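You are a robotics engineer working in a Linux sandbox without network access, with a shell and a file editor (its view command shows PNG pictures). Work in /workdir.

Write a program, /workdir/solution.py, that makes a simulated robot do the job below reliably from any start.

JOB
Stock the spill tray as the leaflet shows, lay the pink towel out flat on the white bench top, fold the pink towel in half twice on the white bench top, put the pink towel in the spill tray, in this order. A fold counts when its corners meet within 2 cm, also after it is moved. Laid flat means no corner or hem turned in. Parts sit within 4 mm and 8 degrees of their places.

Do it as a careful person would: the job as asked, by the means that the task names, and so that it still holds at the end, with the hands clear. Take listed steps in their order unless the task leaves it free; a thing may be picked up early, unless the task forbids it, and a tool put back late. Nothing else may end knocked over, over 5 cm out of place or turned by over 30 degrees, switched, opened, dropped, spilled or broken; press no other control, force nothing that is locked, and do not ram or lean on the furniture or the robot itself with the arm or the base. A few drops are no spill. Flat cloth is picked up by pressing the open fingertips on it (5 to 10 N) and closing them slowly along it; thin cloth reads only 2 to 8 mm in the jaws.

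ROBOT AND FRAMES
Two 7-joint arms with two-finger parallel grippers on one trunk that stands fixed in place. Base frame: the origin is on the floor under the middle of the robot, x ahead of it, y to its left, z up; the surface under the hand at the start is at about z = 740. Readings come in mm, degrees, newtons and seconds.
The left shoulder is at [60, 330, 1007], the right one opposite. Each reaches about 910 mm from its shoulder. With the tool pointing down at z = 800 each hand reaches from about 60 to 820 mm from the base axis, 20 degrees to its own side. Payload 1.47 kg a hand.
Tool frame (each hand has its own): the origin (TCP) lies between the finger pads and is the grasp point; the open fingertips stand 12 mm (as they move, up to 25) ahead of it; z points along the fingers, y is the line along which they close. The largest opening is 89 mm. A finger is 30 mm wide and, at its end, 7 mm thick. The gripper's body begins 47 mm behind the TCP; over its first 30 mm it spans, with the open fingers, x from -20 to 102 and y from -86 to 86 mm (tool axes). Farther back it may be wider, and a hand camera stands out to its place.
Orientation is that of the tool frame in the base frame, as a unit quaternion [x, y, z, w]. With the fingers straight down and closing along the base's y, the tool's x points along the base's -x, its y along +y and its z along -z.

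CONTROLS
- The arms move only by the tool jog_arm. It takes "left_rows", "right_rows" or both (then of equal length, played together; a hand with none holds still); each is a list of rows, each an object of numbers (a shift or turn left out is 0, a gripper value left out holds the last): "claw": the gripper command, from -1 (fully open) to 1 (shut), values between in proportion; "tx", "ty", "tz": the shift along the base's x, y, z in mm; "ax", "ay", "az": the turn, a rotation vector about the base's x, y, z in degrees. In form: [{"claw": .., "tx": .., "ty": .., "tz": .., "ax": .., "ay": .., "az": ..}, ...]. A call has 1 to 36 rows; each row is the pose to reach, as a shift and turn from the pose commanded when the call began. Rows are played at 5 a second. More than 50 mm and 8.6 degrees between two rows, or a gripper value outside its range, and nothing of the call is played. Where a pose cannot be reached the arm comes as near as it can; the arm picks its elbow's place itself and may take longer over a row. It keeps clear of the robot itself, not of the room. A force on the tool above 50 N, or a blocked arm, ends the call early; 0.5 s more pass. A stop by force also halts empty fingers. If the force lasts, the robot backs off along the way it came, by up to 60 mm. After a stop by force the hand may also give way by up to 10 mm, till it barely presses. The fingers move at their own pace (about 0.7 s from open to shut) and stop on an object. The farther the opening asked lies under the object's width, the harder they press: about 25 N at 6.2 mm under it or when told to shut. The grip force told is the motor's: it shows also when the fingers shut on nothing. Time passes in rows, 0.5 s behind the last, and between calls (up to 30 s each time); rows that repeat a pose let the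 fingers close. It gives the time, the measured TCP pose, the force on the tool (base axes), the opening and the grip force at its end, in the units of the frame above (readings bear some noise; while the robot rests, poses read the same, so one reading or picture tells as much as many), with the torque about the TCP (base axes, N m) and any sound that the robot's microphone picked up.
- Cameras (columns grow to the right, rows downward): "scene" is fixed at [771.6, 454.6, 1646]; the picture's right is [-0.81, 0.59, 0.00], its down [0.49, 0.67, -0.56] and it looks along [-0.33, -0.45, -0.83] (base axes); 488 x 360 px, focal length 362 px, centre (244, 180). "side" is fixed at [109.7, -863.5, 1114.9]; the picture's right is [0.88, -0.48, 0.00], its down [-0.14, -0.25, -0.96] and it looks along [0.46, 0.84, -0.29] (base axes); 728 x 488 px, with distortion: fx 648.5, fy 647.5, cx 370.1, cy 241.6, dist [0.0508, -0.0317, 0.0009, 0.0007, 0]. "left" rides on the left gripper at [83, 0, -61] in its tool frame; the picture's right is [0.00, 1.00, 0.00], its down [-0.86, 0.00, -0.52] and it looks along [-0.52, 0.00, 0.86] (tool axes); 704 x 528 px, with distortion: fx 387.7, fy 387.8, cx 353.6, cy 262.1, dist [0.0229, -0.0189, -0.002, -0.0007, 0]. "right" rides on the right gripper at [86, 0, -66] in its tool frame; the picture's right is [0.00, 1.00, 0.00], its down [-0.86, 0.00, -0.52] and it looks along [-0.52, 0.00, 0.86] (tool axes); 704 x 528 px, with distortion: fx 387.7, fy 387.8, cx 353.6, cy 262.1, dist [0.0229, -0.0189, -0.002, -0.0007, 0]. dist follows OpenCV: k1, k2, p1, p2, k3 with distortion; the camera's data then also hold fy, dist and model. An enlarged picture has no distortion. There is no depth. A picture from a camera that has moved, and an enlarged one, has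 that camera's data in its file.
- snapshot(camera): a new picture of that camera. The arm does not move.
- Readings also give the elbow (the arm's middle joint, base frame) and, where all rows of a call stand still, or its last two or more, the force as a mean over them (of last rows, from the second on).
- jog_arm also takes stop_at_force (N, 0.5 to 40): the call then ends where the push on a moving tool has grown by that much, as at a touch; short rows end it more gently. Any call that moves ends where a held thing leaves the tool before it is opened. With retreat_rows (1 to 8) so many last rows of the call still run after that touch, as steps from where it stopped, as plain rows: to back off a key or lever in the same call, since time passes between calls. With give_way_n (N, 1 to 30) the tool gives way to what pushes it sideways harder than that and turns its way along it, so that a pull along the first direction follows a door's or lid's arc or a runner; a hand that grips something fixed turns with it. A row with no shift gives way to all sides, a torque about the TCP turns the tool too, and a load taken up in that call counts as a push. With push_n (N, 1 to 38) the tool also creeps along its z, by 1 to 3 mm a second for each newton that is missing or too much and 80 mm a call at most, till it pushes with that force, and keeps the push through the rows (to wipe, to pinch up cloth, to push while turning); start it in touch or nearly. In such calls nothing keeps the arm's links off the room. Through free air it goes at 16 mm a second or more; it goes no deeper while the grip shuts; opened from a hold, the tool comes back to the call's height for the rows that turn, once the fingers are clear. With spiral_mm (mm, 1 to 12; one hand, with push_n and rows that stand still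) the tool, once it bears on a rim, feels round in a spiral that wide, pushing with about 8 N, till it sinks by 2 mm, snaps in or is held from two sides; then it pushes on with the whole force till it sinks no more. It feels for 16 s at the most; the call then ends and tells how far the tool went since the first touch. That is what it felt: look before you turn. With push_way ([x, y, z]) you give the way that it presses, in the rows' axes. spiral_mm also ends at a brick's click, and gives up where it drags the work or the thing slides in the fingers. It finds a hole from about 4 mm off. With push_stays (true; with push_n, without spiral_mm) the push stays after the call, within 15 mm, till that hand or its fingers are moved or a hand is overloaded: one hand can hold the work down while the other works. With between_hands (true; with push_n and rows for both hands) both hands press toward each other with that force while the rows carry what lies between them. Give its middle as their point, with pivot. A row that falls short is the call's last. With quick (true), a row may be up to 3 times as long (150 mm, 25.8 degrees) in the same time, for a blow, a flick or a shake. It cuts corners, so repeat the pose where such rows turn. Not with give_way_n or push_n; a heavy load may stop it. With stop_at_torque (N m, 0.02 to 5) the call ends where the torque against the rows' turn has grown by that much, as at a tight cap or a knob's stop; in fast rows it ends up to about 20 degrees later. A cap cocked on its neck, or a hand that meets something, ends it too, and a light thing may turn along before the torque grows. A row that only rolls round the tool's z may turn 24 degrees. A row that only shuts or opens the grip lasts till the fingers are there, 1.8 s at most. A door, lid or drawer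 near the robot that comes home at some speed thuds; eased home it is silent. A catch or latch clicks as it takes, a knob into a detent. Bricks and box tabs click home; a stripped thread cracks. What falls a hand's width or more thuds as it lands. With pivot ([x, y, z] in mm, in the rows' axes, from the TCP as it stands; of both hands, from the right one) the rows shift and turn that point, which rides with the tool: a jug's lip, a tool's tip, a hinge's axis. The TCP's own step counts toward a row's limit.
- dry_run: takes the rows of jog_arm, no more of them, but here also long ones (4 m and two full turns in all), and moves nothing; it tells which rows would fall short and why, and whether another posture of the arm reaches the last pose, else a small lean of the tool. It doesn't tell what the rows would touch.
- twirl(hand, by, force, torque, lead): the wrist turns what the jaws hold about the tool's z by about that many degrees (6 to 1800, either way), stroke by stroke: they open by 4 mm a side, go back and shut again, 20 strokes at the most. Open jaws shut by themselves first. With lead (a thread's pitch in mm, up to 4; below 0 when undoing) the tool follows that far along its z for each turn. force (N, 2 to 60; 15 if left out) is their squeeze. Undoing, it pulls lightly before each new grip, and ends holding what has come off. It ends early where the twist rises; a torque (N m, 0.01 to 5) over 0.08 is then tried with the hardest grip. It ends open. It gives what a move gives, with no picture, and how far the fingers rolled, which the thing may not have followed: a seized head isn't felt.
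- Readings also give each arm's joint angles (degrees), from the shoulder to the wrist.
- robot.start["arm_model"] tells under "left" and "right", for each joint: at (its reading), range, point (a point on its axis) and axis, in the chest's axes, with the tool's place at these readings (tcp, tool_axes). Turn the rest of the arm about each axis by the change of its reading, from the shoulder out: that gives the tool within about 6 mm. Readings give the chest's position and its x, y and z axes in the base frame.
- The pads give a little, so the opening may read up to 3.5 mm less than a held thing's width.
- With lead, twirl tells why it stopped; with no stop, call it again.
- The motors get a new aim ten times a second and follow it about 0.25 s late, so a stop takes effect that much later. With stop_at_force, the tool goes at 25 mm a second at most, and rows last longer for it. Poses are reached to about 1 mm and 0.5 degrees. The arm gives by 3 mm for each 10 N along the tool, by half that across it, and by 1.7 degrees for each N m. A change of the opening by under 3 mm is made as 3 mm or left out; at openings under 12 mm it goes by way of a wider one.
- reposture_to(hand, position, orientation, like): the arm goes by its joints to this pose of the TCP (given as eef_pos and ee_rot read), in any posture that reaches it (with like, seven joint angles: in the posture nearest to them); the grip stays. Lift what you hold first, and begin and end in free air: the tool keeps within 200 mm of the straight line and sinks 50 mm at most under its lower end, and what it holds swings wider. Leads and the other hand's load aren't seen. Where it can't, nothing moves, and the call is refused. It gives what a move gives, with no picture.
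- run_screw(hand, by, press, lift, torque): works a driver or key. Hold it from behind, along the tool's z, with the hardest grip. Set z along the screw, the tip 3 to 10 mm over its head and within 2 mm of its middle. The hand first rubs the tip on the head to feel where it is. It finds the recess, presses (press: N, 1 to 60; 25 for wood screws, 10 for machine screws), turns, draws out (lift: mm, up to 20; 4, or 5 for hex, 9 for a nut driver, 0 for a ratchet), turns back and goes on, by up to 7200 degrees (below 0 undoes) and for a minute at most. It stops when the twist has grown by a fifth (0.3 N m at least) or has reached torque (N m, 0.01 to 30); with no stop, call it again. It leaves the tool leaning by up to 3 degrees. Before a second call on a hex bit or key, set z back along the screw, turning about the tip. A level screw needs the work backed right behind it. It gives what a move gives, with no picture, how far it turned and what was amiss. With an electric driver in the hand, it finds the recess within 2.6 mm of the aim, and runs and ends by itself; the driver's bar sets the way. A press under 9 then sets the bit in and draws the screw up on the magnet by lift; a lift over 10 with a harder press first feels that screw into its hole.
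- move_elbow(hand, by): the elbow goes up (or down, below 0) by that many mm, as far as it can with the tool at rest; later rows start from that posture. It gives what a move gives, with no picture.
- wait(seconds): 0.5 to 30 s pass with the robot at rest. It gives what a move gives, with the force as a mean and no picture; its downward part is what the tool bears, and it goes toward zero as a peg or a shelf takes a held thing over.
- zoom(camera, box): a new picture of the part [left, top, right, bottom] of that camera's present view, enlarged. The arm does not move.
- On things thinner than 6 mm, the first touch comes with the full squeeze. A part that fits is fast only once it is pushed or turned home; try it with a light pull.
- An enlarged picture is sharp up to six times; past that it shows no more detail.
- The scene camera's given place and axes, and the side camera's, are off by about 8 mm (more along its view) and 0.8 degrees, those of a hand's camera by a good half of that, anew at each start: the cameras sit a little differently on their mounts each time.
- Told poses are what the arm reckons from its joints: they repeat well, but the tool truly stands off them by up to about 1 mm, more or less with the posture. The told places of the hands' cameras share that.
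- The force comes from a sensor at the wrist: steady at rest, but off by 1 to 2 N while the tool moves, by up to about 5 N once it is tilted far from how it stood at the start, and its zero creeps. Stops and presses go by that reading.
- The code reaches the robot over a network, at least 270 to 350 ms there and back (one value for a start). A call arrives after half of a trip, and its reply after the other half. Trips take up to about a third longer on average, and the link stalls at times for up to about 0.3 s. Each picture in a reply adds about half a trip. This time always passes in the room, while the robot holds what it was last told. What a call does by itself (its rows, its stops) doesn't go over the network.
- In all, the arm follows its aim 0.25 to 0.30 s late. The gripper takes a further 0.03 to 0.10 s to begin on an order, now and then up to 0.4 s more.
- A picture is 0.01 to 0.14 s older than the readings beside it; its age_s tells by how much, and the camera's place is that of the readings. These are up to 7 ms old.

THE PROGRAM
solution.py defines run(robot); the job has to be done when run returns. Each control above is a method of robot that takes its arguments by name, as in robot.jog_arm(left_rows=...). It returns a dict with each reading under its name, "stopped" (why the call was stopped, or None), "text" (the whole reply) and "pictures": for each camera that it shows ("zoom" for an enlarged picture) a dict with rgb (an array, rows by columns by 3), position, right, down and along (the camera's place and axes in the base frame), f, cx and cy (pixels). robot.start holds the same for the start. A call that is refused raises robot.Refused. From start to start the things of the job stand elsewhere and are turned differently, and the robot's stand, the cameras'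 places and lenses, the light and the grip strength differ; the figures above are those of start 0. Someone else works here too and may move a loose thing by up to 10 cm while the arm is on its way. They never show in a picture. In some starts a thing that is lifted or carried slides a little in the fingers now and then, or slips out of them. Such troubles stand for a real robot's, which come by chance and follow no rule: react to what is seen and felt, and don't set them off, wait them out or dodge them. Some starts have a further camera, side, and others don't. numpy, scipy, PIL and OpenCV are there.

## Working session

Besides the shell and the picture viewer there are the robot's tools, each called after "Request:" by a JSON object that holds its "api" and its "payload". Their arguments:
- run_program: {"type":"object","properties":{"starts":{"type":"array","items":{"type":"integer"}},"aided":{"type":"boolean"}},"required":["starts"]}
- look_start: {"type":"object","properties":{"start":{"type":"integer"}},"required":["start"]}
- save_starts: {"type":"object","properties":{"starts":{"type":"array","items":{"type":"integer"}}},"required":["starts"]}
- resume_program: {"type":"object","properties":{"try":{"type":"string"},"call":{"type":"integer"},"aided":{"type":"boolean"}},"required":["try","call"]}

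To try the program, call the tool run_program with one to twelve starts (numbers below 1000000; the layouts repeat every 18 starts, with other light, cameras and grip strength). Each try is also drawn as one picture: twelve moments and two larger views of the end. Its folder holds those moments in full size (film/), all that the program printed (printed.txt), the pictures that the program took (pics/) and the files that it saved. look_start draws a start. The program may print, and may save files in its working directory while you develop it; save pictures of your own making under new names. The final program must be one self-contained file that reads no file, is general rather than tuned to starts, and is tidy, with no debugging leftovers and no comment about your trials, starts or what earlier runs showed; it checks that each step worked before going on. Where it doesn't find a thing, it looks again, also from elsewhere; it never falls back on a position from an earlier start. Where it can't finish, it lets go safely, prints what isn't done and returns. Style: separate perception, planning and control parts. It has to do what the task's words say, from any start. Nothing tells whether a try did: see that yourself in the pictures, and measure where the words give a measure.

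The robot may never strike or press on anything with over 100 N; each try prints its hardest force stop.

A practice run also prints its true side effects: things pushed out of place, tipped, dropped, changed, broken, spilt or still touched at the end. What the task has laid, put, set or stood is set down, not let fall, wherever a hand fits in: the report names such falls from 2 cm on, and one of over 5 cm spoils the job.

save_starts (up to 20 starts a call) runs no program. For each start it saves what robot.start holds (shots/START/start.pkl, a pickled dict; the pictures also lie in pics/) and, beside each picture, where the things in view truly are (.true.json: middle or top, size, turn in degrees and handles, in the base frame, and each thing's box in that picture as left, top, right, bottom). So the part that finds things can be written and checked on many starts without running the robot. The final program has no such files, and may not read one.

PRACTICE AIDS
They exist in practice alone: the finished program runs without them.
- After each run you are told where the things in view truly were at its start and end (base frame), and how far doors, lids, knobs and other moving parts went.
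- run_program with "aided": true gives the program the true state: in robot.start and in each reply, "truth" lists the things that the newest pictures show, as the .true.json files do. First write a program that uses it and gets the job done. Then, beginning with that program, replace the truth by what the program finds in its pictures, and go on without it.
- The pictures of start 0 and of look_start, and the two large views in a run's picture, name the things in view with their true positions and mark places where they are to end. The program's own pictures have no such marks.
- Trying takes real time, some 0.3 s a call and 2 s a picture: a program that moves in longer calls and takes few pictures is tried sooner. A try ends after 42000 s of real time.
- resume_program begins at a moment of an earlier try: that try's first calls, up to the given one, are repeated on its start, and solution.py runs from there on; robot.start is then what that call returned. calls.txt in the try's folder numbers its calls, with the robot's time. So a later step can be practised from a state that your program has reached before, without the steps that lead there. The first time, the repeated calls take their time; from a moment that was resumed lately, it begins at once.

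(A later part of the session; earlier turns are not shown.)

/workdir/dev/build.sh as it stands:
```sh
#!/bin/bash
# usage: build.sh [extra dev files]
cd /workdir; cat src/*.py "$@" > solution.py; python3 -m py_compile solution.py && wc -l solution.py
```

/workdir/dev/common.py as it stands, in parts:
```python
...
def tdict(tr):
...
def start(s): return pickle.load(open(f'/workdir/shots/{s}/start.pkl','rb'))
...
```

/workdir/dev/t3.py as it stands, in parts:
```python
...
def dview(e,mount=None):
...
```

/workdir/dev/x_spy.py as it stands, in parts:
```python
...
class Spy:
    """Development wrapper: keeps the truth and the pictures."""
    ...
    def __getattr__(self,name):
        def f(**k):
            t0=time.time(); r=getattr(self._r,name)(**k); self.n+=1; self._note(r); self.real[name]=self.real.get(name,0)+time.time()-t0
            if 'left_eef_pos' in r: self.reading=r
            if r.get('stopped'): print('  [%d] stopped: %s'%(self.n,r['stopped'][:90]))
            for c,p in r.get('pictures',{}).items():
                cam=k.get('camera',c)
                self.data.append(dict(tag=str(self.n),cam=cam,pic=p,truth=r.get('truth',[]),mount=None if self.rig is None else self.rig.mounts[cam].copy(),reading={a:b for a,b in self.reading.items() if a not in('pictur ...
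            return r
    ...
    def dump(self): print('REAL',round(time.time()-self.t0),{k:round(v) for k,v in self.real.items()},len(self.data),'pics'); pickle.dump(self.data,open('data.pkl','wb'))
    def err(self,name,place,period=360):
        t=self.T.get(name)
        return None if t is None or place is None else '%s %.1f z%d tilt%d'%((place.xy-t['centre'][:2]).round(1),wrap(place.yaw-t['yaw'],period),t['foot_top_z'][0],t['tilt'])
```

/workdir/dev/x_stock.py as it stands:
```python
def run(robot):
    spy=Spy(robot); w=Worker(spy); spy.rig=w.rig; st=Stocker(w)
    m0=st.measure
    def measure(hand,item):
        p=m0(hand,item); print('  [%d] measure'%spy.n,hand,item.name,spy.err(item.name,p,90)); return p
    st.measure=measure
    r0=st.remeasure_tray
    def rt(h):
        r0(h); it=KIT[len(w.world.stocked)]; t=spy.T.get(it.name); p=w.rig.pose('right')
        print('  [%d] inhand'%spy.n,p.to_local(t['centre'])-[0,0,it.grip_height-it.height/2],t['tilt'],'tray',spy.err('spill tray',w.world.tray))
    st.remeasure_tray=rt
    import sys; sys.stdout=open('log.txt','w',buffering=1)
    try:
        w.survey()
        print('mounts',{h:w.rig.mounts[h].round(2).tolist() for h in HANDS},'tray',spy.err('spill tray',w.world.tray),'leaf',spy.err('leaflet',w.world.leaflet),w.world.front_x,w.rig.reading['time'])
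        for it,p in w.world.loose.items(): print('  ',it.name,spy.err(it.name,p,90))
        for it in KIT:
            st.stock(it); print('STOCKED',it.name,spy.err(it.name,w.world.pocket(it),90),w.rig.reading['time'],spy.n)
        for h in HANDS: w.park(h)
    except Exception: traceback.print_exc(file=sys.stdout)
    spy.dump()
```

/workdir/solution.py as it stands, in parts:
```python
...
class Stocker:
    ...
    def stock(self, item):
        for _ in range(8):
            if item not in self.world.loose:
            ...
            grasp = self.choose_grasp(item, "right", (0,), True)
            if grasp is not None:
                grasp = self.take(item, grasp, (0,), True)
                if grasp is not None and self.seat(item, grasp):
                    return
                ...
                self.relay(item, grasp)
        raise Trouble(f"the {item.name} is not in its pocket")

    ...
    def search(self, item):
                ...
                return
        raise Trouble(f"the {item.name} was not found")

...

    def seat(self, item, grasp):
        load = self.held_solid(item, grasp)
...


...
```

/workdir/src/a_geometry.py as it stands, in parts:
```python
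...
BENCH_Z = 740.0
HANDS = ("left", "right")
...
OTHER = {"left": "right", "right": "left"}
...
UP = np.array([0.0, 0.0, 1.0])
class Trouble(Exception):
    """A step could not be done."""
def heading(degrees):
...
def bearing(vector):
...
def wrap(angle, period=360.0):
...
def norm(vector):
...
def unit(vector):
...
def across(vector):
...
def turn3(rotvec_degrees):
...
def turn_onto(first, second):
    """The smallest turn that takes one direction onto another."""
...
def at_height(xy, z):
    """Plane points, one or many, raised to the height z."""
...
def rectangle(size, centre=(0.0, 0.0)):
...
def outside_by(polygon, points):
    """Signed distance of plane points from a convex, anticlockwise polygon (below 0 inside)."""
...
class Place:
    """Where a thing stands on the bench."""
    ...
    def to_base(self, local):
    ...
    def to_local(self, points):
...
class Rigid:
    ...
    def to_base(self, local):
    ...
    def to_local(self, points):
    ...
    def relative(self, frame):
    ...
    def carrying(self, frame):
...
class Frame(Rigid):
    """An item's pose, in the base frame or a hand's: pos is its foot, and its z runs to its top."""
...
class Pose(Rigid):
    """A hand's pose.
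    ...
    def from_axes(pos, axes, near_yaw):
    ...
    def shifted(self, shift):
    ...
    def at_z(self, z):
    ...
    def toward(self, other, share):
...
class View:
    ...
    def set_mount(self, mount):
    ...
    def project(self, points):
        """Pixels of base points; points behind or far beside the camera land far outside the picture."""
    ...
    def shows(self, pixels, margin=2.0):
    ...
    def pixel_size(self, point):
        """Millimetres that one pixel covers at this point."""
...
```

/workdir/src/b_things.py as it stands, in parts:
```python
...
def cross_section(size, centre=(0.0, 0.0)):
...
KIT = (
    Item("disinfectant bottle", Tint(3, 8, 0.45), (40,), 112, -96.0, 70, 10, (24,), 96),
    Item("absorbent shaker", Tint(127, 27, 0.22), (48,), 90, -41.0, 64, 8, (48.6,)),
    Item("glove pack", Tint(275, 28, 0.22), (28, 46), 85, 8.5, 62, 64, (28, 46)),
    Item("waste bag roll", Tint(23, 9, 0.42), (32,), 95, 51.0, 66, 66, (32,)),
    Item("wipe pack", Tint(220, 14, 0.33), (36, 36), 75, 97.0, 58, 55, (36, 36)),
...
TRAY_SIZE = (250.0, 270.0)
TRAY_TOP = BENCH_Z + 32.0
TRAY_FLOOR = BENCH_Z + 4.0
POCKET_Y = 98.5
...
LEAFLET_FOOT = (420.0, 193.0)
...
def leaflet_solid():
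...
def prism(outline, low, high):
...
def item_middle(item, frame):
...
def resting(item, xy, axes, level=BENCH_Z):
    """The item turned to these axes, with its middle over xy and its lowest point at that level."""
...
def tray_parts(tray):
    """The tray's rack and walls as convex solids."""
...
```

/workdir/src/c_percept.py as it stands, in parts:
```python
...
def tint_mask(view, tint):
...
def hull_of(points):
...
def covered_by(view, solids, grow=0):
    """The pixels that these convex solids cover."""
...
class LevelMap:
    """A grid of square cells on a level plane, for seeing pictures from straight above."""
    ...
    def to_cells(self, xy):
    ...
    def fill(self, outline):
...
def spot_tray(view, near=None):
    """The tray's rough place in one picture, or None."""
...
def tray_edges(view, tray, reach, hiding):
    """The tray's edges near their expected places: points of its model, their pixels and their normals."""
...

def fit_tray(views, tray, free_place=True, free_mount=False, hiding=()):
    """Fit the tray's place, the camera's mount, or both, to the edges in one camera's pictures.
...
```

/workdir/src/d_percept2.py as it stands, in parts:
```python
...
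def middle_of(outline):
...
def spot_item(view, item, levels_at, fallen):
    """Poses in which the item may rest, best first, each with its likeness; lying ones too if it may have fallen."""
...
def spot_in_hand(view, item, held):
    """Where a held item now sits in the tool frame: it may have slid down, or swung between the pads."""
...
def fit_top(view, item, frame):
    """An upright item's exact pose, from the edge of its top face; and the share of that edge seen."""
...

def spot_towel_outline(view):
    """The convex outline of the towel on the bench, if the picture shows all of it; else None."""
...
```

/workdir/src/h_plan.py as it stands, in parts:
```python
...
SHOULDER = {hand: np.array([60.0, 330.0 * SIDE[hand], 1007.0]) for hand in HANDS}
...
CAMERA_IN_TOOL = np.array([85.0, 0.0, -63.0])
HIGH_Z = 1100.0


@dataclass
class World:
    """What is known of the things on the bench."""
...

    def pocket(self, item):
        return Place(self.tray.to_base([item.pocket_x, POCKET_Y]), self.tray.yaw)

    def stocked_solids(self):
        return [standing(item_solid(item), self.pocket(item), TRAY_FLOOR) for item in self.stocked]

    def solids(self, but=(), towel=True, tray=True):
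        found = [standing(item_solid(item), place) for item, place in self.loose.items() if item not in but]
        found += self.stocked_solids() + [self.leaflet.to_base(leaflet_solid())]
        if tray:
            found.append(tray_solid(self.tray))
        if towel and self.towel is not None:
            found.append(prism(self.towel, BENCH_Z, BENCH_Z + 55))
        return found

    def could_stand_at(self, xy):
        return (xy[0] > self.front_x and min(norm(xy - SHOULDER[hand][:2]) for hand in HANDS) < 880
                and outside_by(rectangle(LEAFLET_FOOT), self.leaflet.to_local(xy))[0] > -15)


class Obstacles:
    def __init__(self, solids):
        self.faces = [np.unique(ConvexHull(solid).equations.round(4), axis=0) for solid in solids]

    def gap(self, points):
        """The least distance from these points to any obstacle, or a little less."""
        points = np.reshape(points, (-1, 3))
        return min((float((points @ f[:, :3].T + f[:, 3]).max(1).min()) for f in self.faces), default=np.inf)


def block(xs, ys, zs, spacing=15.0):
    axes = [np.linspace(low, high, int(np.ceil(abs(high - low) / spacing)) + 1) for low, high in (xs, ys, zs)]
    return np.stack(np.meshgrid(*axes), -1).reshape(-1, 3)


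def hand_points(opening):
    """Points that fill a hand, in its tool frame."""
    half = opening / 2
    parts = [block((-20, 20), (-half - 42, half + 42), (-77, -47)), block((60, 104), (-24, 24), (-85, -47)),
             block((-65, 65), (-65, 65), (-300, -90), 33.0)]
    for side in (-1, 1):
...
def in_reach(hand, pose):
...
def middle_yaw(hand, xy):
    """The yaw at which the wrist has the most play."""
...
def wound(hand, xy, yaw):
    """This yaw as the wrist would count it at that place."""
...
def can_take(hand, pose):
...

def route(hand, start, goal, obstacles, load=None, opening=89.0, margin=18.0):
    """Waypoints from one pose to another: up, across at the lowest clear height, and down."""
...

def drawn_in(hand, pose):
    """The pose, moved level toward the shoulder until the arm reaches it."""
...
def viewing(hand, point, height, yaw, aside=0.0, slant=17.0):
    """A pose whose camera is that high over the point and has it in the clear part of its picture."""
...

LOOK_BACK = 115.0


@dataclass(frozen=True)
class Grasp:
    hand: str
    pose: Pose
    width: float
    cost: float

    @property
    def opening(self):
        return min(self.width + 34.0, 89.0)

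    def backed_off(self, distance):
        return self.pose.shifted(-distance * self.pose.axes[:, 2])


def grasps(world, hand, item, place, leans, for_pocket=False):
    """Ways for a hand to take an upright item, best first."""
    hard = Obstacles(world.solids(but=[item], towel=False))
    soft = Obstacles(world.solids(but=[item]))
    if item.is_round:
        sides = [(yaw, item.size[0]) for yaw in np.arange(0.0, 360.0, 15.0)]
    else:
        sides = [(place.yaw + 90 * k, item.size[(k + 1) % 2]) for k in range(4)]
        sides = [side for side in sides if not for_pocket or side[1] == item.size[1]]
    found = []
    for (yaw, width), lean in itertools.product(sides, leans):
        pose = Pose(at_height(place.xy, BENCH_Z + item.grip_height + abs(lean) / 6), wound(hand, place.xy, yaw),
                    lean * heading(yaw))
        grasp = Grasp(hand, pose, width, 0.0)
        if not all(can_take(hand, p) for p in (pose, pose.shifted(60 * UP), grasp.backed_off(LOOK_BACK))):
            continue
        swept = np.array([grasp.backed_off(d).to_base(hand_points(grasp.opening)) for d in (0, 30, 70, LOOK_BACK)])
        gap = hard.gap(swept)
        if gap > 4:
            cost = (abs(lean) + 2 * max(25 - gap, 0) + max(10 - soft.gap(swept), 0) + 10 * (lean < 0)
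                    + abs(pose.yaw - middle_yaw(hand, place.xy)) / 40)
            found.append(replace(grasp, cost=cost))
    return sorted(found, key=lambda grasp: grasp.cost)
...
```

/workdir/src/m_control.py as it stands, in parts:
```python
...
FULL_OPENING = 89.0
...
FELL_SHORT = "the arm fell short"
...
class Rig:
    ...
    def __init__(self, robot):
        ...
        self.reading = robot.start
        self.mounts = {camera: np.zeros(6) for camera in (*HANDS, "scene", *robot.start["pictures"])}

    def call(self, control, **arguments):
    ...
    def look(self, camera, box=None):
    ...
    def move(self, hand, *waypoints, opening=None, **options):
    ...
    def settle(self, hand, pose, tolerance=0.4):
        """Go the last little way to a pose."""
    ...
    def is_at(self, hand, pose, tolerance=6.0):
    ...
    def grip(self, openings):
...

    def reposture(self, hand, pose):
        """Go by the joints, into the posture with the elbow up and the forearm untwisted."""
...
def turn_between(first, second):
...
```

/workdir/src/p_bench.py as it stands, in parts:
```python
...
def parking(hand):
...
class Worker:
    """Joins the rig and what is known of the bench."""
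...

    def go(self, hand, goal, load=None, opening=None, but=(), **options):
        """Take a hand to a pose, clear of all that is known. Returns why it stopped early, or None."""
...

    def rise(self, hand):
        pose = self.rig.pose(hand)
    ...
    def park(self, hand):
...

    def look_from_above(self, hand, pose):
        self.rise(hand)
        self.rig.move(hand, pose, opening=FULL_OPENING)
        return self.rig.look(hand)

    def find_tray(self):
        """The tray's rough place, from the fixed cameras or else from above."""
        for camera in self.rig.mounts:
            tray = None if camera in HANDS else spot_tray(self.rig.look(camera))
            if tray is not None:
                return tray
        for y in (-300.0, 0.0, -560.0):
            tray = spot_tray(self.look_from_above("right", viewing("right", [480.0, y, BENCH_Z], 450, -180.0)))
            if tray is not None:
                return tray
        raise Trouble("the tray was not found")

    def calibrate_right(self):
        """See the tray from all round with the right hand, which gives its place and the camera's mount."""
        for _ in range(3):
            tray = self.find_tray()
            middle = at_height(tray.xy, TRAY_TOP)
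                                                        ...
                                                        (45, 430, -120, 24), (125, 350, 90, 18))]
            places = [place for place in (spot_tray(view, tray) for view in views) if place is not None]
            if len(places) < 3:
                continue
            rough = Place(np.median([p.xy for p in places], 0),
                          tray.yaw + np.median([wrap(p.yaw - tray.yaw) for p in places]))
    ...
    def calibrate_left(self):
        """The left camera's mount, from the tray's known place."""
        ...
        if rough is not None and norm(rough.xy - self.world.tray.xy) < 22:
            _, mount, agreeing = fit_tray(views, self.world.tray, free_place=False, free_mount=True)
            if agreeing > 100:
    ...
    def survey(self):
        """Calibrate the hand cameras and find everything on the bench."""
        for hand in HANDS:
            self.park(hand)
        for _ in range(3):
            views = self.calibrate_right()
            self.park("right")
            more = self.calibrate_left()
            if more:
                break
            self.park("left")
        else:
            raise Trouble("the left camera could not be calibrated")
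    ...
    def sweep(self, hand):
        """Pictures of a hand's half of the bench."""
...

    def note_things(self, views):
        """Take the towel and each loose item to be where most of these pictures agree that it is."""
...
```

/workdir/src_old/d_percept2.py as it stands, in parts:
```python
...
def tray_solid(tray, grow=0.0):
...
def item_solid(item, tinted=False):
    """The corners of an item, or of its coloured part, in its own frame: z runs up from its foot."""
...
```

```bash
cd /workdir && python3 - <<'EOF'
p='src/h_plan.py'
s=open(p).read()
s=s[:s.index('    def pocket(self, item):')]+'''    def pocket(self, item):
        """The item's pose when it is seated."""
        return Frame(self.tray.to_base([item.pocket_x, POCKET_Y, TRAY_FLOOR]), turn3(self.tray.yaw * UP))

    def stocked_solids(self):
        return [self.pocket(item).to_base(item_solid(item)) for item in self.stocked]

    def solids(self, but=(), towel=True, tray=True):
        found = [frame.to_base(item_solid(item)) for item, frame in self.loose.items() if item not in but]
        found += self.stocked_solids() + [self.leaflet.to_base(leaflet_solid())]
        if tray:
            found += tray_parts(self.tray)
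        if towel and self.towel is not None:
            found.append(prism(self.towel, BENCH_Z, BENCH_Z + 60))
        return found

    def levels_at(self, xy):
        """The heights at which a thing about here could rest; none if it is off the bench or out of reach."""
        if (xy[0] < self.front_x - 25 or min(norm(xy - SHOULDER[hand][:2]) for hand in HANDS) > 880
                or outside_by(rectangle(LEAFLET_FOOT), self.leaflet.to_local(xy))[0] < -15):
            return []
        on_tray = self.tray.to_local(xy)
        if outside_by(rectangle(TRAY_SIZE), on_tray)[0] < 0:
            return [TRAY_FLOOR] + [TRAY_TOP] * int(on_tray[1] > 35)
        if self.towel is not None and outside_by(self.towel, xy)[0] < -15:
            return [BENCH_Z, BENCH_Z + 20, BENCH_Z + 40]
        return [BENCH_Z]


class Obstacles:
    def __init__(self, solids):
        self.faces = [np.unique(ConvexHull(solid).equations.round(4), axis=0) for solid in solids]

    def gap(self, points):
        """The least distance from these points to any obstacle, or a little less."""
        points = np.reshape(points, (-1, 3))
        return min((float((points @ f[:, :3].T + f[:, 3]).max(1).min()) for f in self.faces), default=np.inf)


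class Relief:
    """How high a point has to be, over each spot of the bench, to keep a margin from all that stands there."""

    def __init__(self, solids, margin=18.0):
        self.grid = LevelMap((-200, -1100), (1300, 1100), margin / 3)
        self.tops = np.full(self.grid.points.shape[:2], BENCH_Z + margin)
        disc = cv2.getStructuringElement(cv2.MORPH_ELLIPSE, (7, 7))
        for solid in solids:
            near = cv2.dilate(self.grid.fill(hull_of(solid[:, :2])).astype(np.uint8), disc) > 0
            faces = ConvexHull(solid).equations
            faces = faces[faces[:, 2] > 0.1]
            tops = ((margin - faces[:, 3] - self.grid.points[near] @ faces[:, :2].T) / faces[:, 2]).min(1)
            self.tops[near] = np.maximum(self.tops[near], tops)

    def lift(self, points):
        """How far these points have to rise, all together, to be clear."""
        cells = np.clip(np.round(self.grid.to_cells(points)).astype(int), 0, np.array(self.tops.shape[::-1]) - 1)
        return float((self.tops[cells[..., 1], cells[..., 0]] - points[..., 2]).max())


'''+s[s.index('def block('):]
s=s[:s.index('def route(')]+'''def route(hand, start, goal, world, opening, load=None, but=()):
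    """Waypoints from one pose to another: up, across at the lowest clear height, and down.

    A load is kept high enough to slide in the fingers, over the bench, and round tall things if that is not far.
    """
    relief = Relief(world.solids(but))
    shares = np.linspace(0, 1, 41)
    turned = [start.toward(goal, share).axes for share in shares]
    offsets = np.array([hand_points(opening) @ axes.T for axes in turned])
    if load is not None:
        offsets = np.hstack([offsets, [load @ axes.T - ROOM_TO_SLIDE * UP for axes in turned]])
    way = (goal.pos - start.pos)[:2]
    best = (np.inf, None)
    for aside in (0,) if load is None else (0, 50, -50, 100, -100, 160, -160, 220, -220):
        via = start.toward(goal, 0.5).shifted(aside * across(unit(way)))
        track = np.array([np.interp(shares, [0, 0.5, 1], [start.pos[k], via.pos[k], goal.pos[k]]) for k in (0, 1)]).T
        z = relief.lift(offsets + at_height(track, 0.0)[:, None])
        cost = 5 * z + np.hypot(norm(way), 2 * aside)
        if cost < best[0] and (aside == 0 or in_reach(hand, via.at_z(z)) and via.pos[0] > world.front_x + 50):
            best = (cost, [pose.at_z(max(z, pose.pos[2])) for pose in (start, via, goal)])
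    return [drawn_in(hand, pose) for pose in best[1]] + [goal]


'''+s[s.index('def drawn_in('):]
s=s.replace('HIGH_Z = 1100.0\n','HIGH_Z = 1100.0\nROOM_TO_SLIDE = 30.0\n')
s=s[:s.index('LOOK_BACK = 115.0')]+'''LOOK_BACK = 115.0
LEANS = (0, 10, -10, 18, -18, 26, -26, 34, 42)


@dataclass(frozen=True)
class Grasp:
    """A hand's pose on an item; held is the item's pose in the tool frame."""
    hand: str
    pose: Pose
    width: float
    held: Frame
    cost: float = 0.0

    @property
    def opening(self):
        return min(self.width + 34.0, 89.0)

    def backed_off(self, distance):
        return self.pose.shifted(-distance * self.pose.axes[:, 2])

    def pose_for(self, frame, near_yaw):
        """The hand's pose that brings the held item to this pose."""
        axes = frame.axes @ self.held.axes.T
        return Pose.from_axes(frame.pos - axes @ self.held.pos, axes, near_yaw)


def upright_holds(item, frame, leans):
    """Place, yaw, lean, width and cost of each way to hold an upright item."""
    if item.is_round:
        sides = [(yaw, item.size[0]) for yaw in np.arange(0.0, 360.0, 15.0)]
    else:
        sides = [(frame.yaw + 90 * k, item.size[(k + 1) % 2]) for k in range(4)]
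    return [(frame.to_base((item.grip_height + abs(lean) / 4) * UP), yaw, lean, width, abs(lean) + 10 * (lean < 0))
            for (yaw, width), lean in itertools.product(sides, leans)]


def lying_holds(item, frame):
    """The same for a lying item: from its top end at a slant, to stand it up, or else from above, to turn it."""
    level = frame.to_base(item_solid(item))[:, 2].min()
    width = item.size[-1 if abs(frame.axes[2, 0]) > 0.7 else 0]
    spot = frame.to_base(0.62 * item.height * UP)
    pos = at_height(spot, max(spot[2], level + 30))
    return [(pos, frame.yaw + turn, lean, width, cost)
            for turn, lean, cost in ((0, -52, 0), (0, -44, 10), (0, 0, 100), (180, 0, 100))]


def grasps(world, hand, item, frame, for_pocket=False):
    """Ways for a hand to take an item, best first; for the pocket, only those from straight above that fit it."""
    hard = Obstacles(world.solids(but=[item], towel=False))
    soft = Obstacles(world.solids(but=[item]))
    if frame.is_upright:
        holds = upright_holds(item, frame, (0,) if for_pocket else LEANS)
    else:
        holds = [] if for_pocket else lying_holds(item, frame)
    found = []
    for pos, yaw, lean, width, cost in holds:
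        pose = Pose(pos, wound(hand, pos, yaw), lean * heading(yaw))
        grasp = Grasp(hand, pose, width, pose.relative(frame))
        if for_pocket and width != item.size[-1]:
            continue
        if not all(can_take(hand, p) for p in (pose, pose.shifted(60 * UP), grasp.backed_off(LOOK_BACK))):
            continue
        swept = np.array([grasp.backed_off(d).to_base(hand_points(grasp.opening)) for d in (0, 30, 70, LOOK_BACK)])
        gap = hard.gap(swept)
        if gap > 4:
            cost += 2 * max(25 - gap, 0) + max(10 - soft.gap(swept), 0) + abs(pose.yaw - middle_yaw(hand, pos)) / 40
            found.append(replace(grasp, cost=cost))
    return sorted(found, key=lambda grasp: grasp.cost)


def pocket_pose(world, item):
    """The right hand's pose with the item seated: fingers across the rack, camera where it has most room."""
    pos = world.pocket(item).to_base(item.grip_height * UP)
    obstacles = Obstacles(world.solids(but=[item], towel=False, tray=False))
    options = []
    for turn in (180.0, 0.0):
        pose = Pose(pos, wound("right", pos, world.tray.yaw + turn))
        if can_take("right", pose):
            options.append((obstacles.gap(pose.to_base(hand_points(item.size[-1] + 16))), pose))
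    if not options:
        raise Trouble(f"the pocket of the {item.name} is out of reach")
    return max(options, key=lambda option: min(option[0], 7.0))[1]


def relay_poses(world, item, grasp):
    """Poses that set the held item down free on the bench, within the right hand's reach, best first.

    It is set upright if the hand can lean that far, and else laid with its top toward that hand's shoulder.
    """
    axes = grasp.pose.carrying(grasp.held).axes
    righting = turn_onto(axes[:, 2], UP)
    can_stand = (righting @ grasp.pose.axes)[2, 2] < -0.62
    others = [hull_of(solid[:, :2]) for solid in world.solids(but=[item], tray=False) + [tray_solid(world.tray)]]
    spots = LevelMap((world.front_x + 70, -420), (720, 330), 20.0).points.reshape(-1, 2)
    room = np.min([outside_by(outline, spots) for outline in others], 0) - (item.radius if can_stand else 90)
    way = np.linalg.norm(spots - grasp.pose.pos[:2], axis=1)
    obstacles = Obstacles(world.solids(but=[item], towel=False))
    points = hand_points(grasp.opening)
    for index in np.argsort(way / 12 - np.minimum(room, 75)):
        xy = spots[index]
        if room[index] < 15 or not in_reach("right", Pose(at_height(xy + 12 * unit(xy), 940.0), 0.0)):
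            continue
        first = 0.0 if can_stand else bearing(SHOULDER["right"][:2] - xy) - bearing(axes[:, 2])
        for turn in first + np.array([0, -30, 30, -60, 60, -90, 90]):
            goal = resting(item, xy, turn3(turn * UP) @ (righting @ axes if can_stand else axes))
            pose = grasp.pose_for(goal, middle_yaw(grasp.hand, xy))
            if (can_take(grasp.hand, pose) and in_reach(grasp.hand, pose.shifted(100 * UP))
                    and pose.to_base(points)[:, 2].min() > BENCH_Z + 2
                    and obstacles.gap([pose.shifted(z * UP).to_base(points) for z in (0, 50, 100)]) > 12):
                yield pose
                break
'''
open(p,'w').write(s)

p='src/p_bench.py'
s=open(p).read()
s=s[:s.index('    def go(self')]+'''    def go(self, hand, goal, opening=None, load=None, but=()):
        """Take a hand to a pose, clear of all that is known. Returns why it stopped early, or None."""
        self.park(OTHER[hand])
        if load is None and self.rig.pose(hand).pos[2] > HIGH_Z - 10:
            self.swing_over(hand, goal)
        for last_try in (False, True):
            waypoints = route(hand, self.rig.pose(hand), goal, self.world, max(opening or 0.0, self.rig.opening(hand)),
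                              load, but)
            stopped = self.rig.move(hand, *waypoints, opening=opening, speed=220.0 if load is None else 150.0)
            if stopped != FELL_SHORT or last_try:
                return stopped
            self.swing_over(hand, goal)

    def swing_over(self, hand, goal):
        """Come to high above a pose, in the arm's easiest posture."""
        self.rise(hand)
        self.rig.reposture(hand, drawn_in(hand, goal.at_z(max(HIGH_Z, goal.pos[2]))))

'''+s[s.index('    def rise(self'):]
s=s[:s.index('    def look_from_above(')]+'''    def look_from_above(self, hand, pose):
        self.park(OTHER[hand])
        self.rise(hand)
        if self.rig.is_at(hand, parking(hand)) or self.rig.move(hand, pose, opening=FULL_OPENING):
            self.rig.reposture(hand, pose)
        if self.rig.opening(hand) < FULL_OPENING - 5:
            self.rig.grip({hand: FULL_OPENING})
        return self.rig.look(hand)

    def find_tray(self):
        """The tray's rough place, seen from above; the scene camera tells where to look first."""
        hint = self.world.tray or spot_tray(self.rig.look("scene"))
        for xy in ([hint.xy] if hint else []) + [(480.0, y) for y in (-300.0, -30.0, -560.0)]:
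            middle = at_height(xy, TRAY_TOP)
            view = self.look_from_above("right", viewing("right", middle, 430, middle_yaw("right", middle), slant=20))
            tray = spot_tray(view)
            if tray is not None and view.shows(view.project(tray_solid(tray))).all():
                return fit_tray([view], tray)[0]
        raise Trouble("the tray was not found")

'''+s[s.index('    def calibrate_right('):]
s=s.replace('''            places = [place for place in (spot_tray(view, tray) for view in views) if place is not None]
            if len(places) < 3:
                continue
''','''            places = [place for place in (spot_tray(view, tray) for view in views) if place is not None]
            if len(places) < 3:
                continue
''')
s=s.replace('''        for hand in HANDS:
            self.park(hand)
        for _ in range(3):
            views = self.calibrate_right()
            self.park("right")
            more = self.calibrate_left()
            if more:
                break
            self.park("left")
''','''        for hand in HANDS:
            self.park(hand)
        for _ in range(3):
            views = self.calibrate_right()
            more = self.calibrate_left()
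            if more:
                break
''')
s=s[:s.index('    def note_things(')]+'''    def note_things(self, views, items=KIT, fallen=False):
        """Take the towel and these items to be where most of the pictures agree that they are."""
        world = self.world
        outlines = [outline for outline in map(spot_towel_outline, views) if outline is not None]
        if outlines:
            world.towel = outlines[0]
        for item in items:
            votes = [(score ** 3 * (1.0 if view.hand_pose else 0.5), index, frame) for index, view in enumerate(views)
                     for score, frame in spot_item(view, item, world.levels_at, fallen)[:3] if score > 0.55]
            support = [weight + sum({i: w for w, i, f in reversed(votes) if norm(f.pos - frame.pos) < 40}.values())
                       for weight, _, frame in votes]
            if votes:
                world.loose[item] = votes[int(np.argmax(support))][2]
'''
open(p,'w').write(s)
EOF
cat > src/q_stock.py <<'EOF'


# ======================================================================================
# The job: stocking the tray
# ======================================================================================

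class Stocker:
    def __init__(self, worker):
        self.worker, self.rig, self.world = worker, worker.rig, worker.world

    def stock(self, item):
        """Seat an item in its pocket; if it cannot be taken for that as it is, first set it where it can."""
        for _ in range(14):
            if item not in self.world.loose:
                self.search(item)
            frame = self.world.loose[item]
            direct = grasps(self.world, "right", item, frame, for_pocket=True)
            options = direct or [grasp for hand in HANDS for grasp in grasps(self.world, hand, item, frame)]
            if not options:
                del self.world.loose[item]
                continue
            grasp = self.take(item, min(options, key=lambda option: option.cost), bool(direct))
            if grasp is None:
                continue
            if not direct:
                self.relay(item, grasp)
            elif self.seat(item, grasp):
                return
        raise Trouble(f"the {item.name} is not in its pocket")

    def search(self, item):
        for hand in sorted(HANDS, key=lambda h: self.rig.is_at(h, parking(h))):
            self.worker.note_things(self.worker.sweep(hand) + [self.rig.look("scene")], [item], fallen=True)
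            if item in self.world.loose:
                return
        raise Trouble(f"the {item.name} was not found")

    def measure(self, hand, item):
        """Look at an item from where the hand is and note its pose; forget it if it is not seen."""
        view = self.rig.look(hand)
        for score, frame in spot_item(view, item, self.world.levels_at, fallen=True)[:3]:
            share = score - 0.2
            if frame.is_upright:
                frame, share = fit_top(view, item, frame)
            if score > 0.6 and share > 0.5:
                self.world.loose[item] = frame
                return frame
        self.world.loose.pop(item, None)
        return None

    def take(self, item, grasp, for_pocket):
        """Look, close in and grip. Returns the grasp as made, or None if the item was not as expected."""
        hand, expected = grasp.hand, self.world.loose[item]
        self.worker.go(hand, grasp.backed_off(LOOK_BACK), FULL_OPENING)
        frame = self.measure(hand, item)
        if frame is None or norm(frame.pos - expected.pos) > 20:
            return None
        options = [option for option in grasps(self.world, hand, item, frame, for_pocket)
                   if turn_between(option.pose, grasp.pose) < 25]
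        if not options:
            return None
        grasp = min(options, key=lambda option: turn_between(option.pose, grasp.pose))
        self.rig.move(hand, grasp.backed_off(LOOK_BACK), grasp.backed_off(item.height - item.grip_height + 36.0))
        again = self.measure(hand, item)
        if again is not None and norm(again.pos - frame.pos) < (6 if frame.is_upright else 14):
            if not self.rig.move(hand, grasp.pose, opening=grasp.opening, stop_at_force=7):
                self.rig.settle(hand, grasp.pose)
                self.rig.grip({hand: grasp.width + 6})
                self.rig.grip({hand: grasp.width - 7})
                if self.holds(grasp):
                    return grasp
            self.rig.grip({hand: grasp.opening})
        self.rig.move(hand, grasp.backed_off(LOOK_BACK))
        return None

    def holds(self, grasp):
        return abs(self.rig.opening(grasp.hand) - grasp.width + 0.5) < 3.5

    def carry(self, item, grasp, goal):
        """Take the held item to a pose. If it is lost on the way, rise and look for it."""
        self.worker.go(grasp.hand, goal, load=grasp.held.to_base(item_solid(item)), but=[item])
        return self.still_holds(item, grasp)

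    def still_holds(self, item, grasp):
        if self.holds(grasp):
            return True
        pose = self.rig.pose(grasp.hand)
        self.rig.move(grasp.hand, drawn_in(grasp.hand, pose.shifted(60 * UP)), opening=grasp.opening)
        self.worker.look_from_above(grasp.hand, viewing(grasp.hand, at_height(pose.pos, BENCH_Z), 400, pose.yaw))
        self.measure(grasp.hand, item)
        return False

    def as_held(self, item, grasp):
        """The grasp as it now is, seen by the hand's camera."""
        return replace(grasp, pose=self.rig.pose(grasp.hand),
                       held=spot_in_hand(self.rig.look(grasp.hand), item, grasp.held))

    def relay(self, item, grasp):
        """Set the held item down where the right hand can take it better."""
        hand = grasp.hand
        goal = next(relay_poses(self.world, item, grasp), grasp.pose)
        if not self.carry(item, grasp, goal.shifted(50 * UP)):
            return
        self.rig.move(hand, goal.shifted(-12 * UP), stop_at_force=3, speed=25)
        if self.still_holds(item, grasp):
            self.rig.grip({hand: grasp.opening})
            grasp = replace(grasp, pose=self.rig.pose(hand))
            frame = grasp.pose.carrying(grasp.held)
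            self.world.loose[item] = resting(item, item_middle(item, frame)[:2], frame.axes)
            self.rig.move(hand, grasp.backed_off(LOOK_BACK))

    def check_tray(self, item, grasp):
        """Refine the tray's place from a picture past the held item. False if the tray is no longer there."""
        view = self.rig.look("right")
        hiding = self.world.stocked_solids() + [view.hand_pose.carrying(grasp.held).to_base(item_solid(item))]
        tray, agreeing = refine_tray(view, self.world.tray, hiding)
        if agreeing > 40:
            self.world.tray = tray
        return agreeing > 40

    def bring_to_pocket(self, item, grasp):
        """Bring the held item over its pocket, along the rack's free part. Returns the grasp as it then is, or None."""
        for _ in range(3):
            over = pocket_pose(self.world, item).shifted((TRAY_TOP - TRAY_FLOOR + 50) * UP)
            if not self.carry(item, grasp, over.shifted(35 * heading(self.world.tray.yaw))):
                return None
            if self.check_tray(item, grasp):
                self.rig.move("right", pocket_pose(self.world, item).at_z(over.pos[2]), speed=60)
                return self.as_held(item, grasp) if self.still_holds(item, grasp) else None
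            self.relay(item, replace(grasp, pose=self.rig.pose("right")))
            self.world.tray = self.worker.find_tray()
            return None

    def seat(self, item, grasp):
        """Put the held item in its pocket. Returns whether it was then seen there."""
        taken, grasp = grasp, self.bring_to_pocket(item, grasp)
        if grasp is None:
            return False
        swung = grasp.held.axes[:, 2] @ taken.held.axes[:, 2] < 0.999
        if swung or not self.insert(item, taken):
            if self.still_holds(item, grasp):
                self.relay(item, replace(grasp, pose=self.rig.pose("right")))
            return False
        self.rig.grip({"right": grasp.width + 16})
        self.world.loose[item] = self.world.pocket(item)
        self.rig.move("right", self.rig.pose("right").at_z(TRAY_FLOOR + item.grip_height + LOOK_BACK + 15))
        self.rig.grip({"right": FULL_OPENING})
        if not is_seated(self.rig.look("right"), item, self.world.pocket(item)):
            self.measure("right", item)
            return False
        del self.world.loose[item]
        self.world.stocked.append(item)
        return True

    def insert(self, item, grasp):
        """Lower the item till it bears; if that is on the pocket's rim, feel for the pocket. False if it stays out."""
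        goal = pocket_pose(self.world, item)
        over = self.rig.pose("right").pos[2]
        self.rig.settle("right", goal.at_z(over))
        self.rig.move("right", goal.shifted(-6 * UP), stop_at_force=5, speed=25)
        for last_try in (False, True):
            if not self.holds(grasp):
                return self.rig.pose("right").pos[2] < goal.pos[2] + 30
            pose = self.rig.pose("right")
            if pose.pos[2] < goal.pos[2] + 8 or pose.carrying(self.as_held(item, grasp).held).pos[2] < TRAY_FLOOR + 14:
                return True
            if not last_try:
                self.rig.feel_for_hole("right")
        self.rig.move("right", self.rig.pose("right").at_z(over))
        return False
EOF
python3 - <<'EOF'
import re
def sub(path, old, new):
    s=open(path).read(); assert s.count(old)==1,(path,old[:50],s.count(old)); open(path,'w').write(s.replace(old,new))
q='/workdir/src/q_stock.py'
s=open(q).read()
old=s[s.index('        for _ in range(3):\n            over = pocket_pose'):s.index('    def seat(')]
sub(q,old,'''        over = pocket_pose(self.world, item).shifted((TRAY_TOP - TRAY_FLOOR + 50) * UP)
        if not self.carry(item, grasp, over.shifted(35 * heading(self.world.tray.yaw))):
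            return None
        if not self.check_tray(item, grasp):
            self.relay(item, replace(grasp, pose=self.rig.pose("right")))
            self.world.tray = self.worker.find_tray()
            return None
        self.rig.move("right", pocket_pose(self.world, item).at_z(over.pos[2]), speed=60)
        return self.as_held(item, grasp) if self.still_holds(item, grasp) else None

''')
c='/workdir/src/c_percept.py'
s=open(c).read()
s=s[:s.index('def fit_tray(')]+'''def fit_tray(views, tray, place_doubt=50.0, free_mount=False, hiding=(), reaches=(14.0, 9.0, 5.0, 2.5, 2.0)):
    """Fit the tray's place, the camera's mount, or both, to the edges in one camera's pictures.

    Returns the place, the mount and how many edge points agree with them in the poorest picture.
    """
    mount = views[0].mount
    free = np.array([place_doubt > 0] * 3 + [free_mount] * 6)
    values = np.concatenate([tray.xy, [tray.yaw], mount])
    expected = np.append(values[:3], np.zeros(6))
    doubt = np.array([place_doubt, place_doubt, place_doubt / 3] + [0.6] * 3 + [5.0] * 3)

    def misses(chosen, edges):
        values[free] = chosen
        result = []
        for view, (points, pixels, normals) in zip(views, edges):
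            view.set_mount(values[3:])
            result.append(((view.project(Place(values[:2], values[2]).to_base(points)) - pixels) * normals).sum(1))
        return result

    for reach_mm in reaches:
        place = Place(values[:2].copy(), values[2])
        edges = [tray_edges(view, place, max(reach_mm / view.pixel_size(at_height(place.xy, TRAY_TOP)), 2.0), hiding)
                 for view in views]
        if sum(len(points) for points, _, _ in edges) < 30:
            return tray, mount, 0
        fit = least_squares(lambda chosen: np.concatenate(misses(chosen, edges) + [(chosen - expected[free]) / doubt[free]]),
                            values[free], loss="cauchy", f_scale=reach_mm / 4)
        left_over = misses(fit.x, edges)
    return Place(values[:2].copy(), values[2]), values[3:].copy(), min((np.abs(m) < 1.2).sum() for m in left_over)


def refine_tray(view, tray, hiding):
    """The tray's place, if it is within a few millimetres of the given one; and how many edge points agree."""
    place, _, agreeing = fit_tray([view], tray, place_doubt=1.0, hiding=hiding, reaches=(4.0, 2.5, 2.0))
    return place, agreeing
'''
open(c,'w').write(s)
sub('/workdir/src/p_bench.py','free_place=False','place_doubt=0.0')
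sub('/workdir/src/d_percept2.py','def spot_towel_outline(','''def is_seated(view, item, pocket):
    """Whether the picture shows the item's top where it is when the item stands in its pocket."""
    frame, share = fit_top(view, item, pocket)
    return (share > 0.45 and norm(frame.pos - pocket.pos) < 5.5
            and (item.is_round or abs(wrap(frame.yaw - pocket.yaw)) < 8))


def spot_towel_outline(''')
sub('/workdir/src/m_control.py','    def reposture(self','''    def feel_for_hole(self, hand):
        self.call("jog_arm", **{f"{hand}_rows": [{}] * 5}, push_n=8, spiral_mm=5)

    def reposture(self''')
sub('/workdir/src/m_control.py','''        self.mounts = {camera: np.zeros(6) for camera in (*HANDS, "scene", *robot.start["pictures"])}''','''        self.mounts = {hand: np.zeros(6) for hand in HANDS}''')
EOF
python3 - <<'EOF'
p='/workdir/dev/x_spy.py'
s=open(p).read()
s=s.replace("mount=None if self.rig is None else self.rig.mounts[cam].copy()","mount=None if self.rig is None or cam not in HANDS else self.rig.mounts[cam].copy()")
s=s[:s.index("    def err(")]+'''    def err(self,name,place,period=360):
        t=self.T.get(name)
        return None if t is None or place is None else '%s %.1f z%d tilt%d'%((place.xy-t['centre'][:2]).round(1),wrap(place.yaw-t['yaw'],period),t['foot_top_z'][0],t['tilt'])
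    def ferr(self,item,f):
        t=self.T.get(item.name)
        return None if t is None or f is None else '%s %.1f %s | z%d tilt%d'%((item_middle(item,f)-t['centre']).round(1),0 if item.is_round else wrap(f.yaw-t['yaw'],90),'up' if f.is_upright else 'LYING %d'%f.yaw,t['foot_top_z'][0],t['tilt'])
def trace(spy,obj,name,show=lambda r,*a,**k:r):
    f=getattr(obj,name) if not isinstance(obj,dict) else obj[name]
    def g(*a,**k):
        r=f(*a,**k); print('  [%d t%d] %s'%(spy.n,spy.reading['time'],name),show(r,*a,**k)); return r
    if isinstance(obj,dict): obj[name]=g
    else: setattr(obj,name,g)
def trace_stock(spy,w,st):
    def inh(it):
        t=spy.T.get(it.name); return t and ((w.rig.pose('right').to_local(t['centre'])-[0,0,it.grip_height-it.height/2]).round(1),t['tilt'])
    trace(spy,st,'measure',lambda r,h,it:(h,it.name[:8],spy.ferr(it,r)))
    trace(spy,st,'search',lambda r,it:spy.ferr(it,w.world.loose.get(it)))
    trace(spy,st,'take',lambda r,it,g,fp:(g.hand,r is not None,'lean',round(norm(g.pose.lean)),fp))
    trace(spy,st,'relay',lambda r,it,g:spy.ferr(it,w.world.loose.get(it)))
    trace(spy,st,'as_held',lambda r,it,g:((r.held.pos-g.held.pos).round(1),'true',inh(it)))
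    trace(spy,st,'insert',lambda r,it,g:(r,(w.rig.pose('right').pos-pocket_pose(w.world,it).pos).round(1)))
    trace(spy,st.seat.__func__.__globals__,'refine_tray',lambda r,*a:(r[1],spy.err('spill tray',r[0])))
    trace(spy,w.rig,'feel_for_hole')
    f=w.rig.follow
    def follow(paths,*a,**k):
        r=f(paths,*a,**k)
        if r==FELL_SHORT: print('  [%d] FELL SHORT'%spy.n,{h:(w.rig.pose(h).pos.round(),p[-1].pos.round(),round(p[-1].yaw),w.rig.reading[h+'_joint angles']) for h,p in paths.items()},[b for a,b in w.rig.reading.items() if 'reach' in a])
        return r
    w.rig.follow=follow
def do_stock(spy,w):
    st=Stocker(w); trace_stock(spy,w,st)
    w.survey()
    print('mounts',{h:w.rig.mounts[h].round(2).tolist() for h in HANDS},'tray',spy.err('spill tray',w.world.tray),'leaf',spy.err('leaflet',w.world.leaflet),w.world.front_x,w.rig.reading['time'])
    for it,p in w.world.loose.items(): print('  ',it.name,spy.ferr(it,p))
    for it in KIT:
        st.stock(it); print('STOCKED',it.name,spy.ferr(it,w.world.pocket(it)),w.rig.reading['time'],spy.n)
    print('STATE',[[*map(float,p.xy.round(1)),round(float(p.yaw),1)] for p in (w.world.tray,w.world.leaflet)]+[w.world.front_x,[w.rig.mounts[h].round(2).tolist() for h in HANDS]])
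'''
open(p,'w').write(s)
open('/workdir/dev/x_stock.py','w').write('''def run(robot):
    import sys; sys.stdout=open('log.txt','w',buffering=1)
    spy=Spy(robot); w=Worker(spy); spy.rig=w.rig
    try:
        do_stock(spy,w)
        m=at_height(middle_of(w.world.towel),740)
        w.look_from_above('left',viewing('left',m,400,180,slant=19)); w.look_from_above('left',viewing('left',m,400,270,slant=19))
        print('END',spy.n)
    except Exception: traceback.print_exc(file=sys.stdout)
    spy.dump()
''')
EOF
cat > dev/t10.py <<'EOF'
exec(open('/workdir/dev/t3.py').read().split("if __name__")[0])
# offline check of item spotting on saved close looks
for run in ['005_start0','005_start3','005_start4','005_start5']:
    d=pickle.load(open(f'runs/{run}/data.pkl','rb')); TT={}
    for e in d:
        TT.update(tdict(e['truth']))
        h=e['cam']
        if h not in HANDS or e['reading'][h+'_opening']<60 or e['reading'][h+'_eef_pos'][2]>1000: continue
        v=dview(e,e.get('mount')); T=tdict(e['truth'])
        W=World(Place(np.array(TT['spill tray']['centre'][:2]),TT['spill tray']['yaw']),Place(np.array([900.,-200]),-90),220)
        for it in KIT:
            t=T.get(it.name)
            if not t or norm(v.hand_pose.to_local(t['centre'])[:2])>25: continue
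            t0=time.process_time(); c=spot_item(v,it,W.levels_at,True)
            if not c: print(run,e['tag'],it.name,'NONE'); continue
            sc,f=c[0]; sh=-1
            if f.is_upright: f,sh=fit_top(v,it,f)
            er=item_middle(it,f)-t['centre']
            if not f.is_upright or sh<0.6 or sc<0.7 or norm(er)>3.5: print(run,e['tag'],it.name[:8],round(sc,2),round(sh,2),er,f.is_upright,t['tilt'],round(time.process_time()-t0,1))
print('done',time.process_time()-t0)
EOF
dev/build.sh dev/x_spy.py dev/x_stock.py && python3 dev/t10.py
```

```text
1576 solution.py
005_start0 97 absorben 0.61 0.26 [0.16 5.03 0.  ] True 0 0.1
005_start0 133 glove pa 0.57 0.42 [-2.09 15.56  0.5 ] True 0 0.2
005_start3 125 glove pa 0.63 -1 [32.44 30.48  9.  ] False 0 0.2
005_start4 78 absorben 0.65 0.8 [-1.98 -0.33  0.  ] True 0 0.1
005_start4 113 glove pa 0.54 0.32 [-12.04  -1.01   0.5 ] True 0 0.1
005_start5 75 absorben 0.67 0.58 [-1.25 -0.57  0.  ] True 0 0.1
005_start5 110 glove pa 0.54 0.35 [-10.86  -9.12   0.5 ] True 0 0.1
done 0.05361553000000008
```

```bash
cd /workdir && python3 - <<'EOF'
def sub(path, old, new):
    s=open(path).read(); assert s.count(old)==1,(path,old[:50],s.count(old)); open(path,'w').write(s.replace(old,new))
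q='src/q_stock.py'
sub(q,'''        for _ in range(14):
            if item not in self.world.loose:
                self.search(item)
''','''        for _ in range(14):
            if item in self.world.stocked:
                return
            if item not in self.world.loose:
                self.search(item)
''')
sub(q,'''            if grasp is None:
                continue
            if not direct:
                self.relay(item, grasp)
            elif self.seat(item, grasp):
                return
        raise''','''            if grasp is not None:
                (self.seat if direct else self.relay)(item, grasp)
        raise''')
sub(q,'''        """Look at an item from where the hand is and note its pose; forget it if it is not seen."""
        view = self.rig.look(hand)
''','''        """Look at an item from where the hand is and note it as stocked, loose or lost. Returns a loose one's pose."""
        view = self.rig.look(hand)
        self.world.loose.pop(item, None)
        if is_seated(view, item, self.world.pocket(item)):
            self.world.stocked.append(item)
            return None
''')
sub(q,'''        self.world.loose.pop(item, None)
        return None

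    def take''','''        return None

    def take''')
s=open(q).read()
s=s[:s.index('    def seat(')]+'''    def seat(self, item, grasp):
        """Put the held item in its pocket and look at it there; if it will not go in, set it down again."""
        now = self.bring_to_pocket(item, grasp)
        if now is None:
            return
        swung = now.held.axes[:, 2] @ grasp.held.axes[:, 2] < 0.999
        if swung or not self.insert(item, grasp):
            if self.still_holds(item, now):
                self.relay(item, replace(now, pose=self.rig.pose("right")))
            return
        self.rig.grip({"right": grasp.width + 16})
        self.rig.move("right", self.rig.pose("right").at_z(TRAY_FLOOR + item.grip_height + LOOK_BACK + 15))
        self.rig.grip({"right": FULL_OPENING})
        self.measure("right", item)

'''+s[s.index('    def insert('):]
open(q,'w').write(s)
sub('src/d_percept2.py','''    frame, share = fit_top(view, item, pocket)
    return''','''    top = covered_by(view, [pocket.to_base(at_height(cross_section(item.tinted_size), item.height))])
    if not top.any() or tint_mask(view, item.tint)[top].mean() < 0.4:
        return False
    frame, share = fit_top(view, item, pocket)
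    return''')
EOF
dev/build.sh dev/x_spy.py dev/x_stock.py
```

```text
1574 solution.py
```

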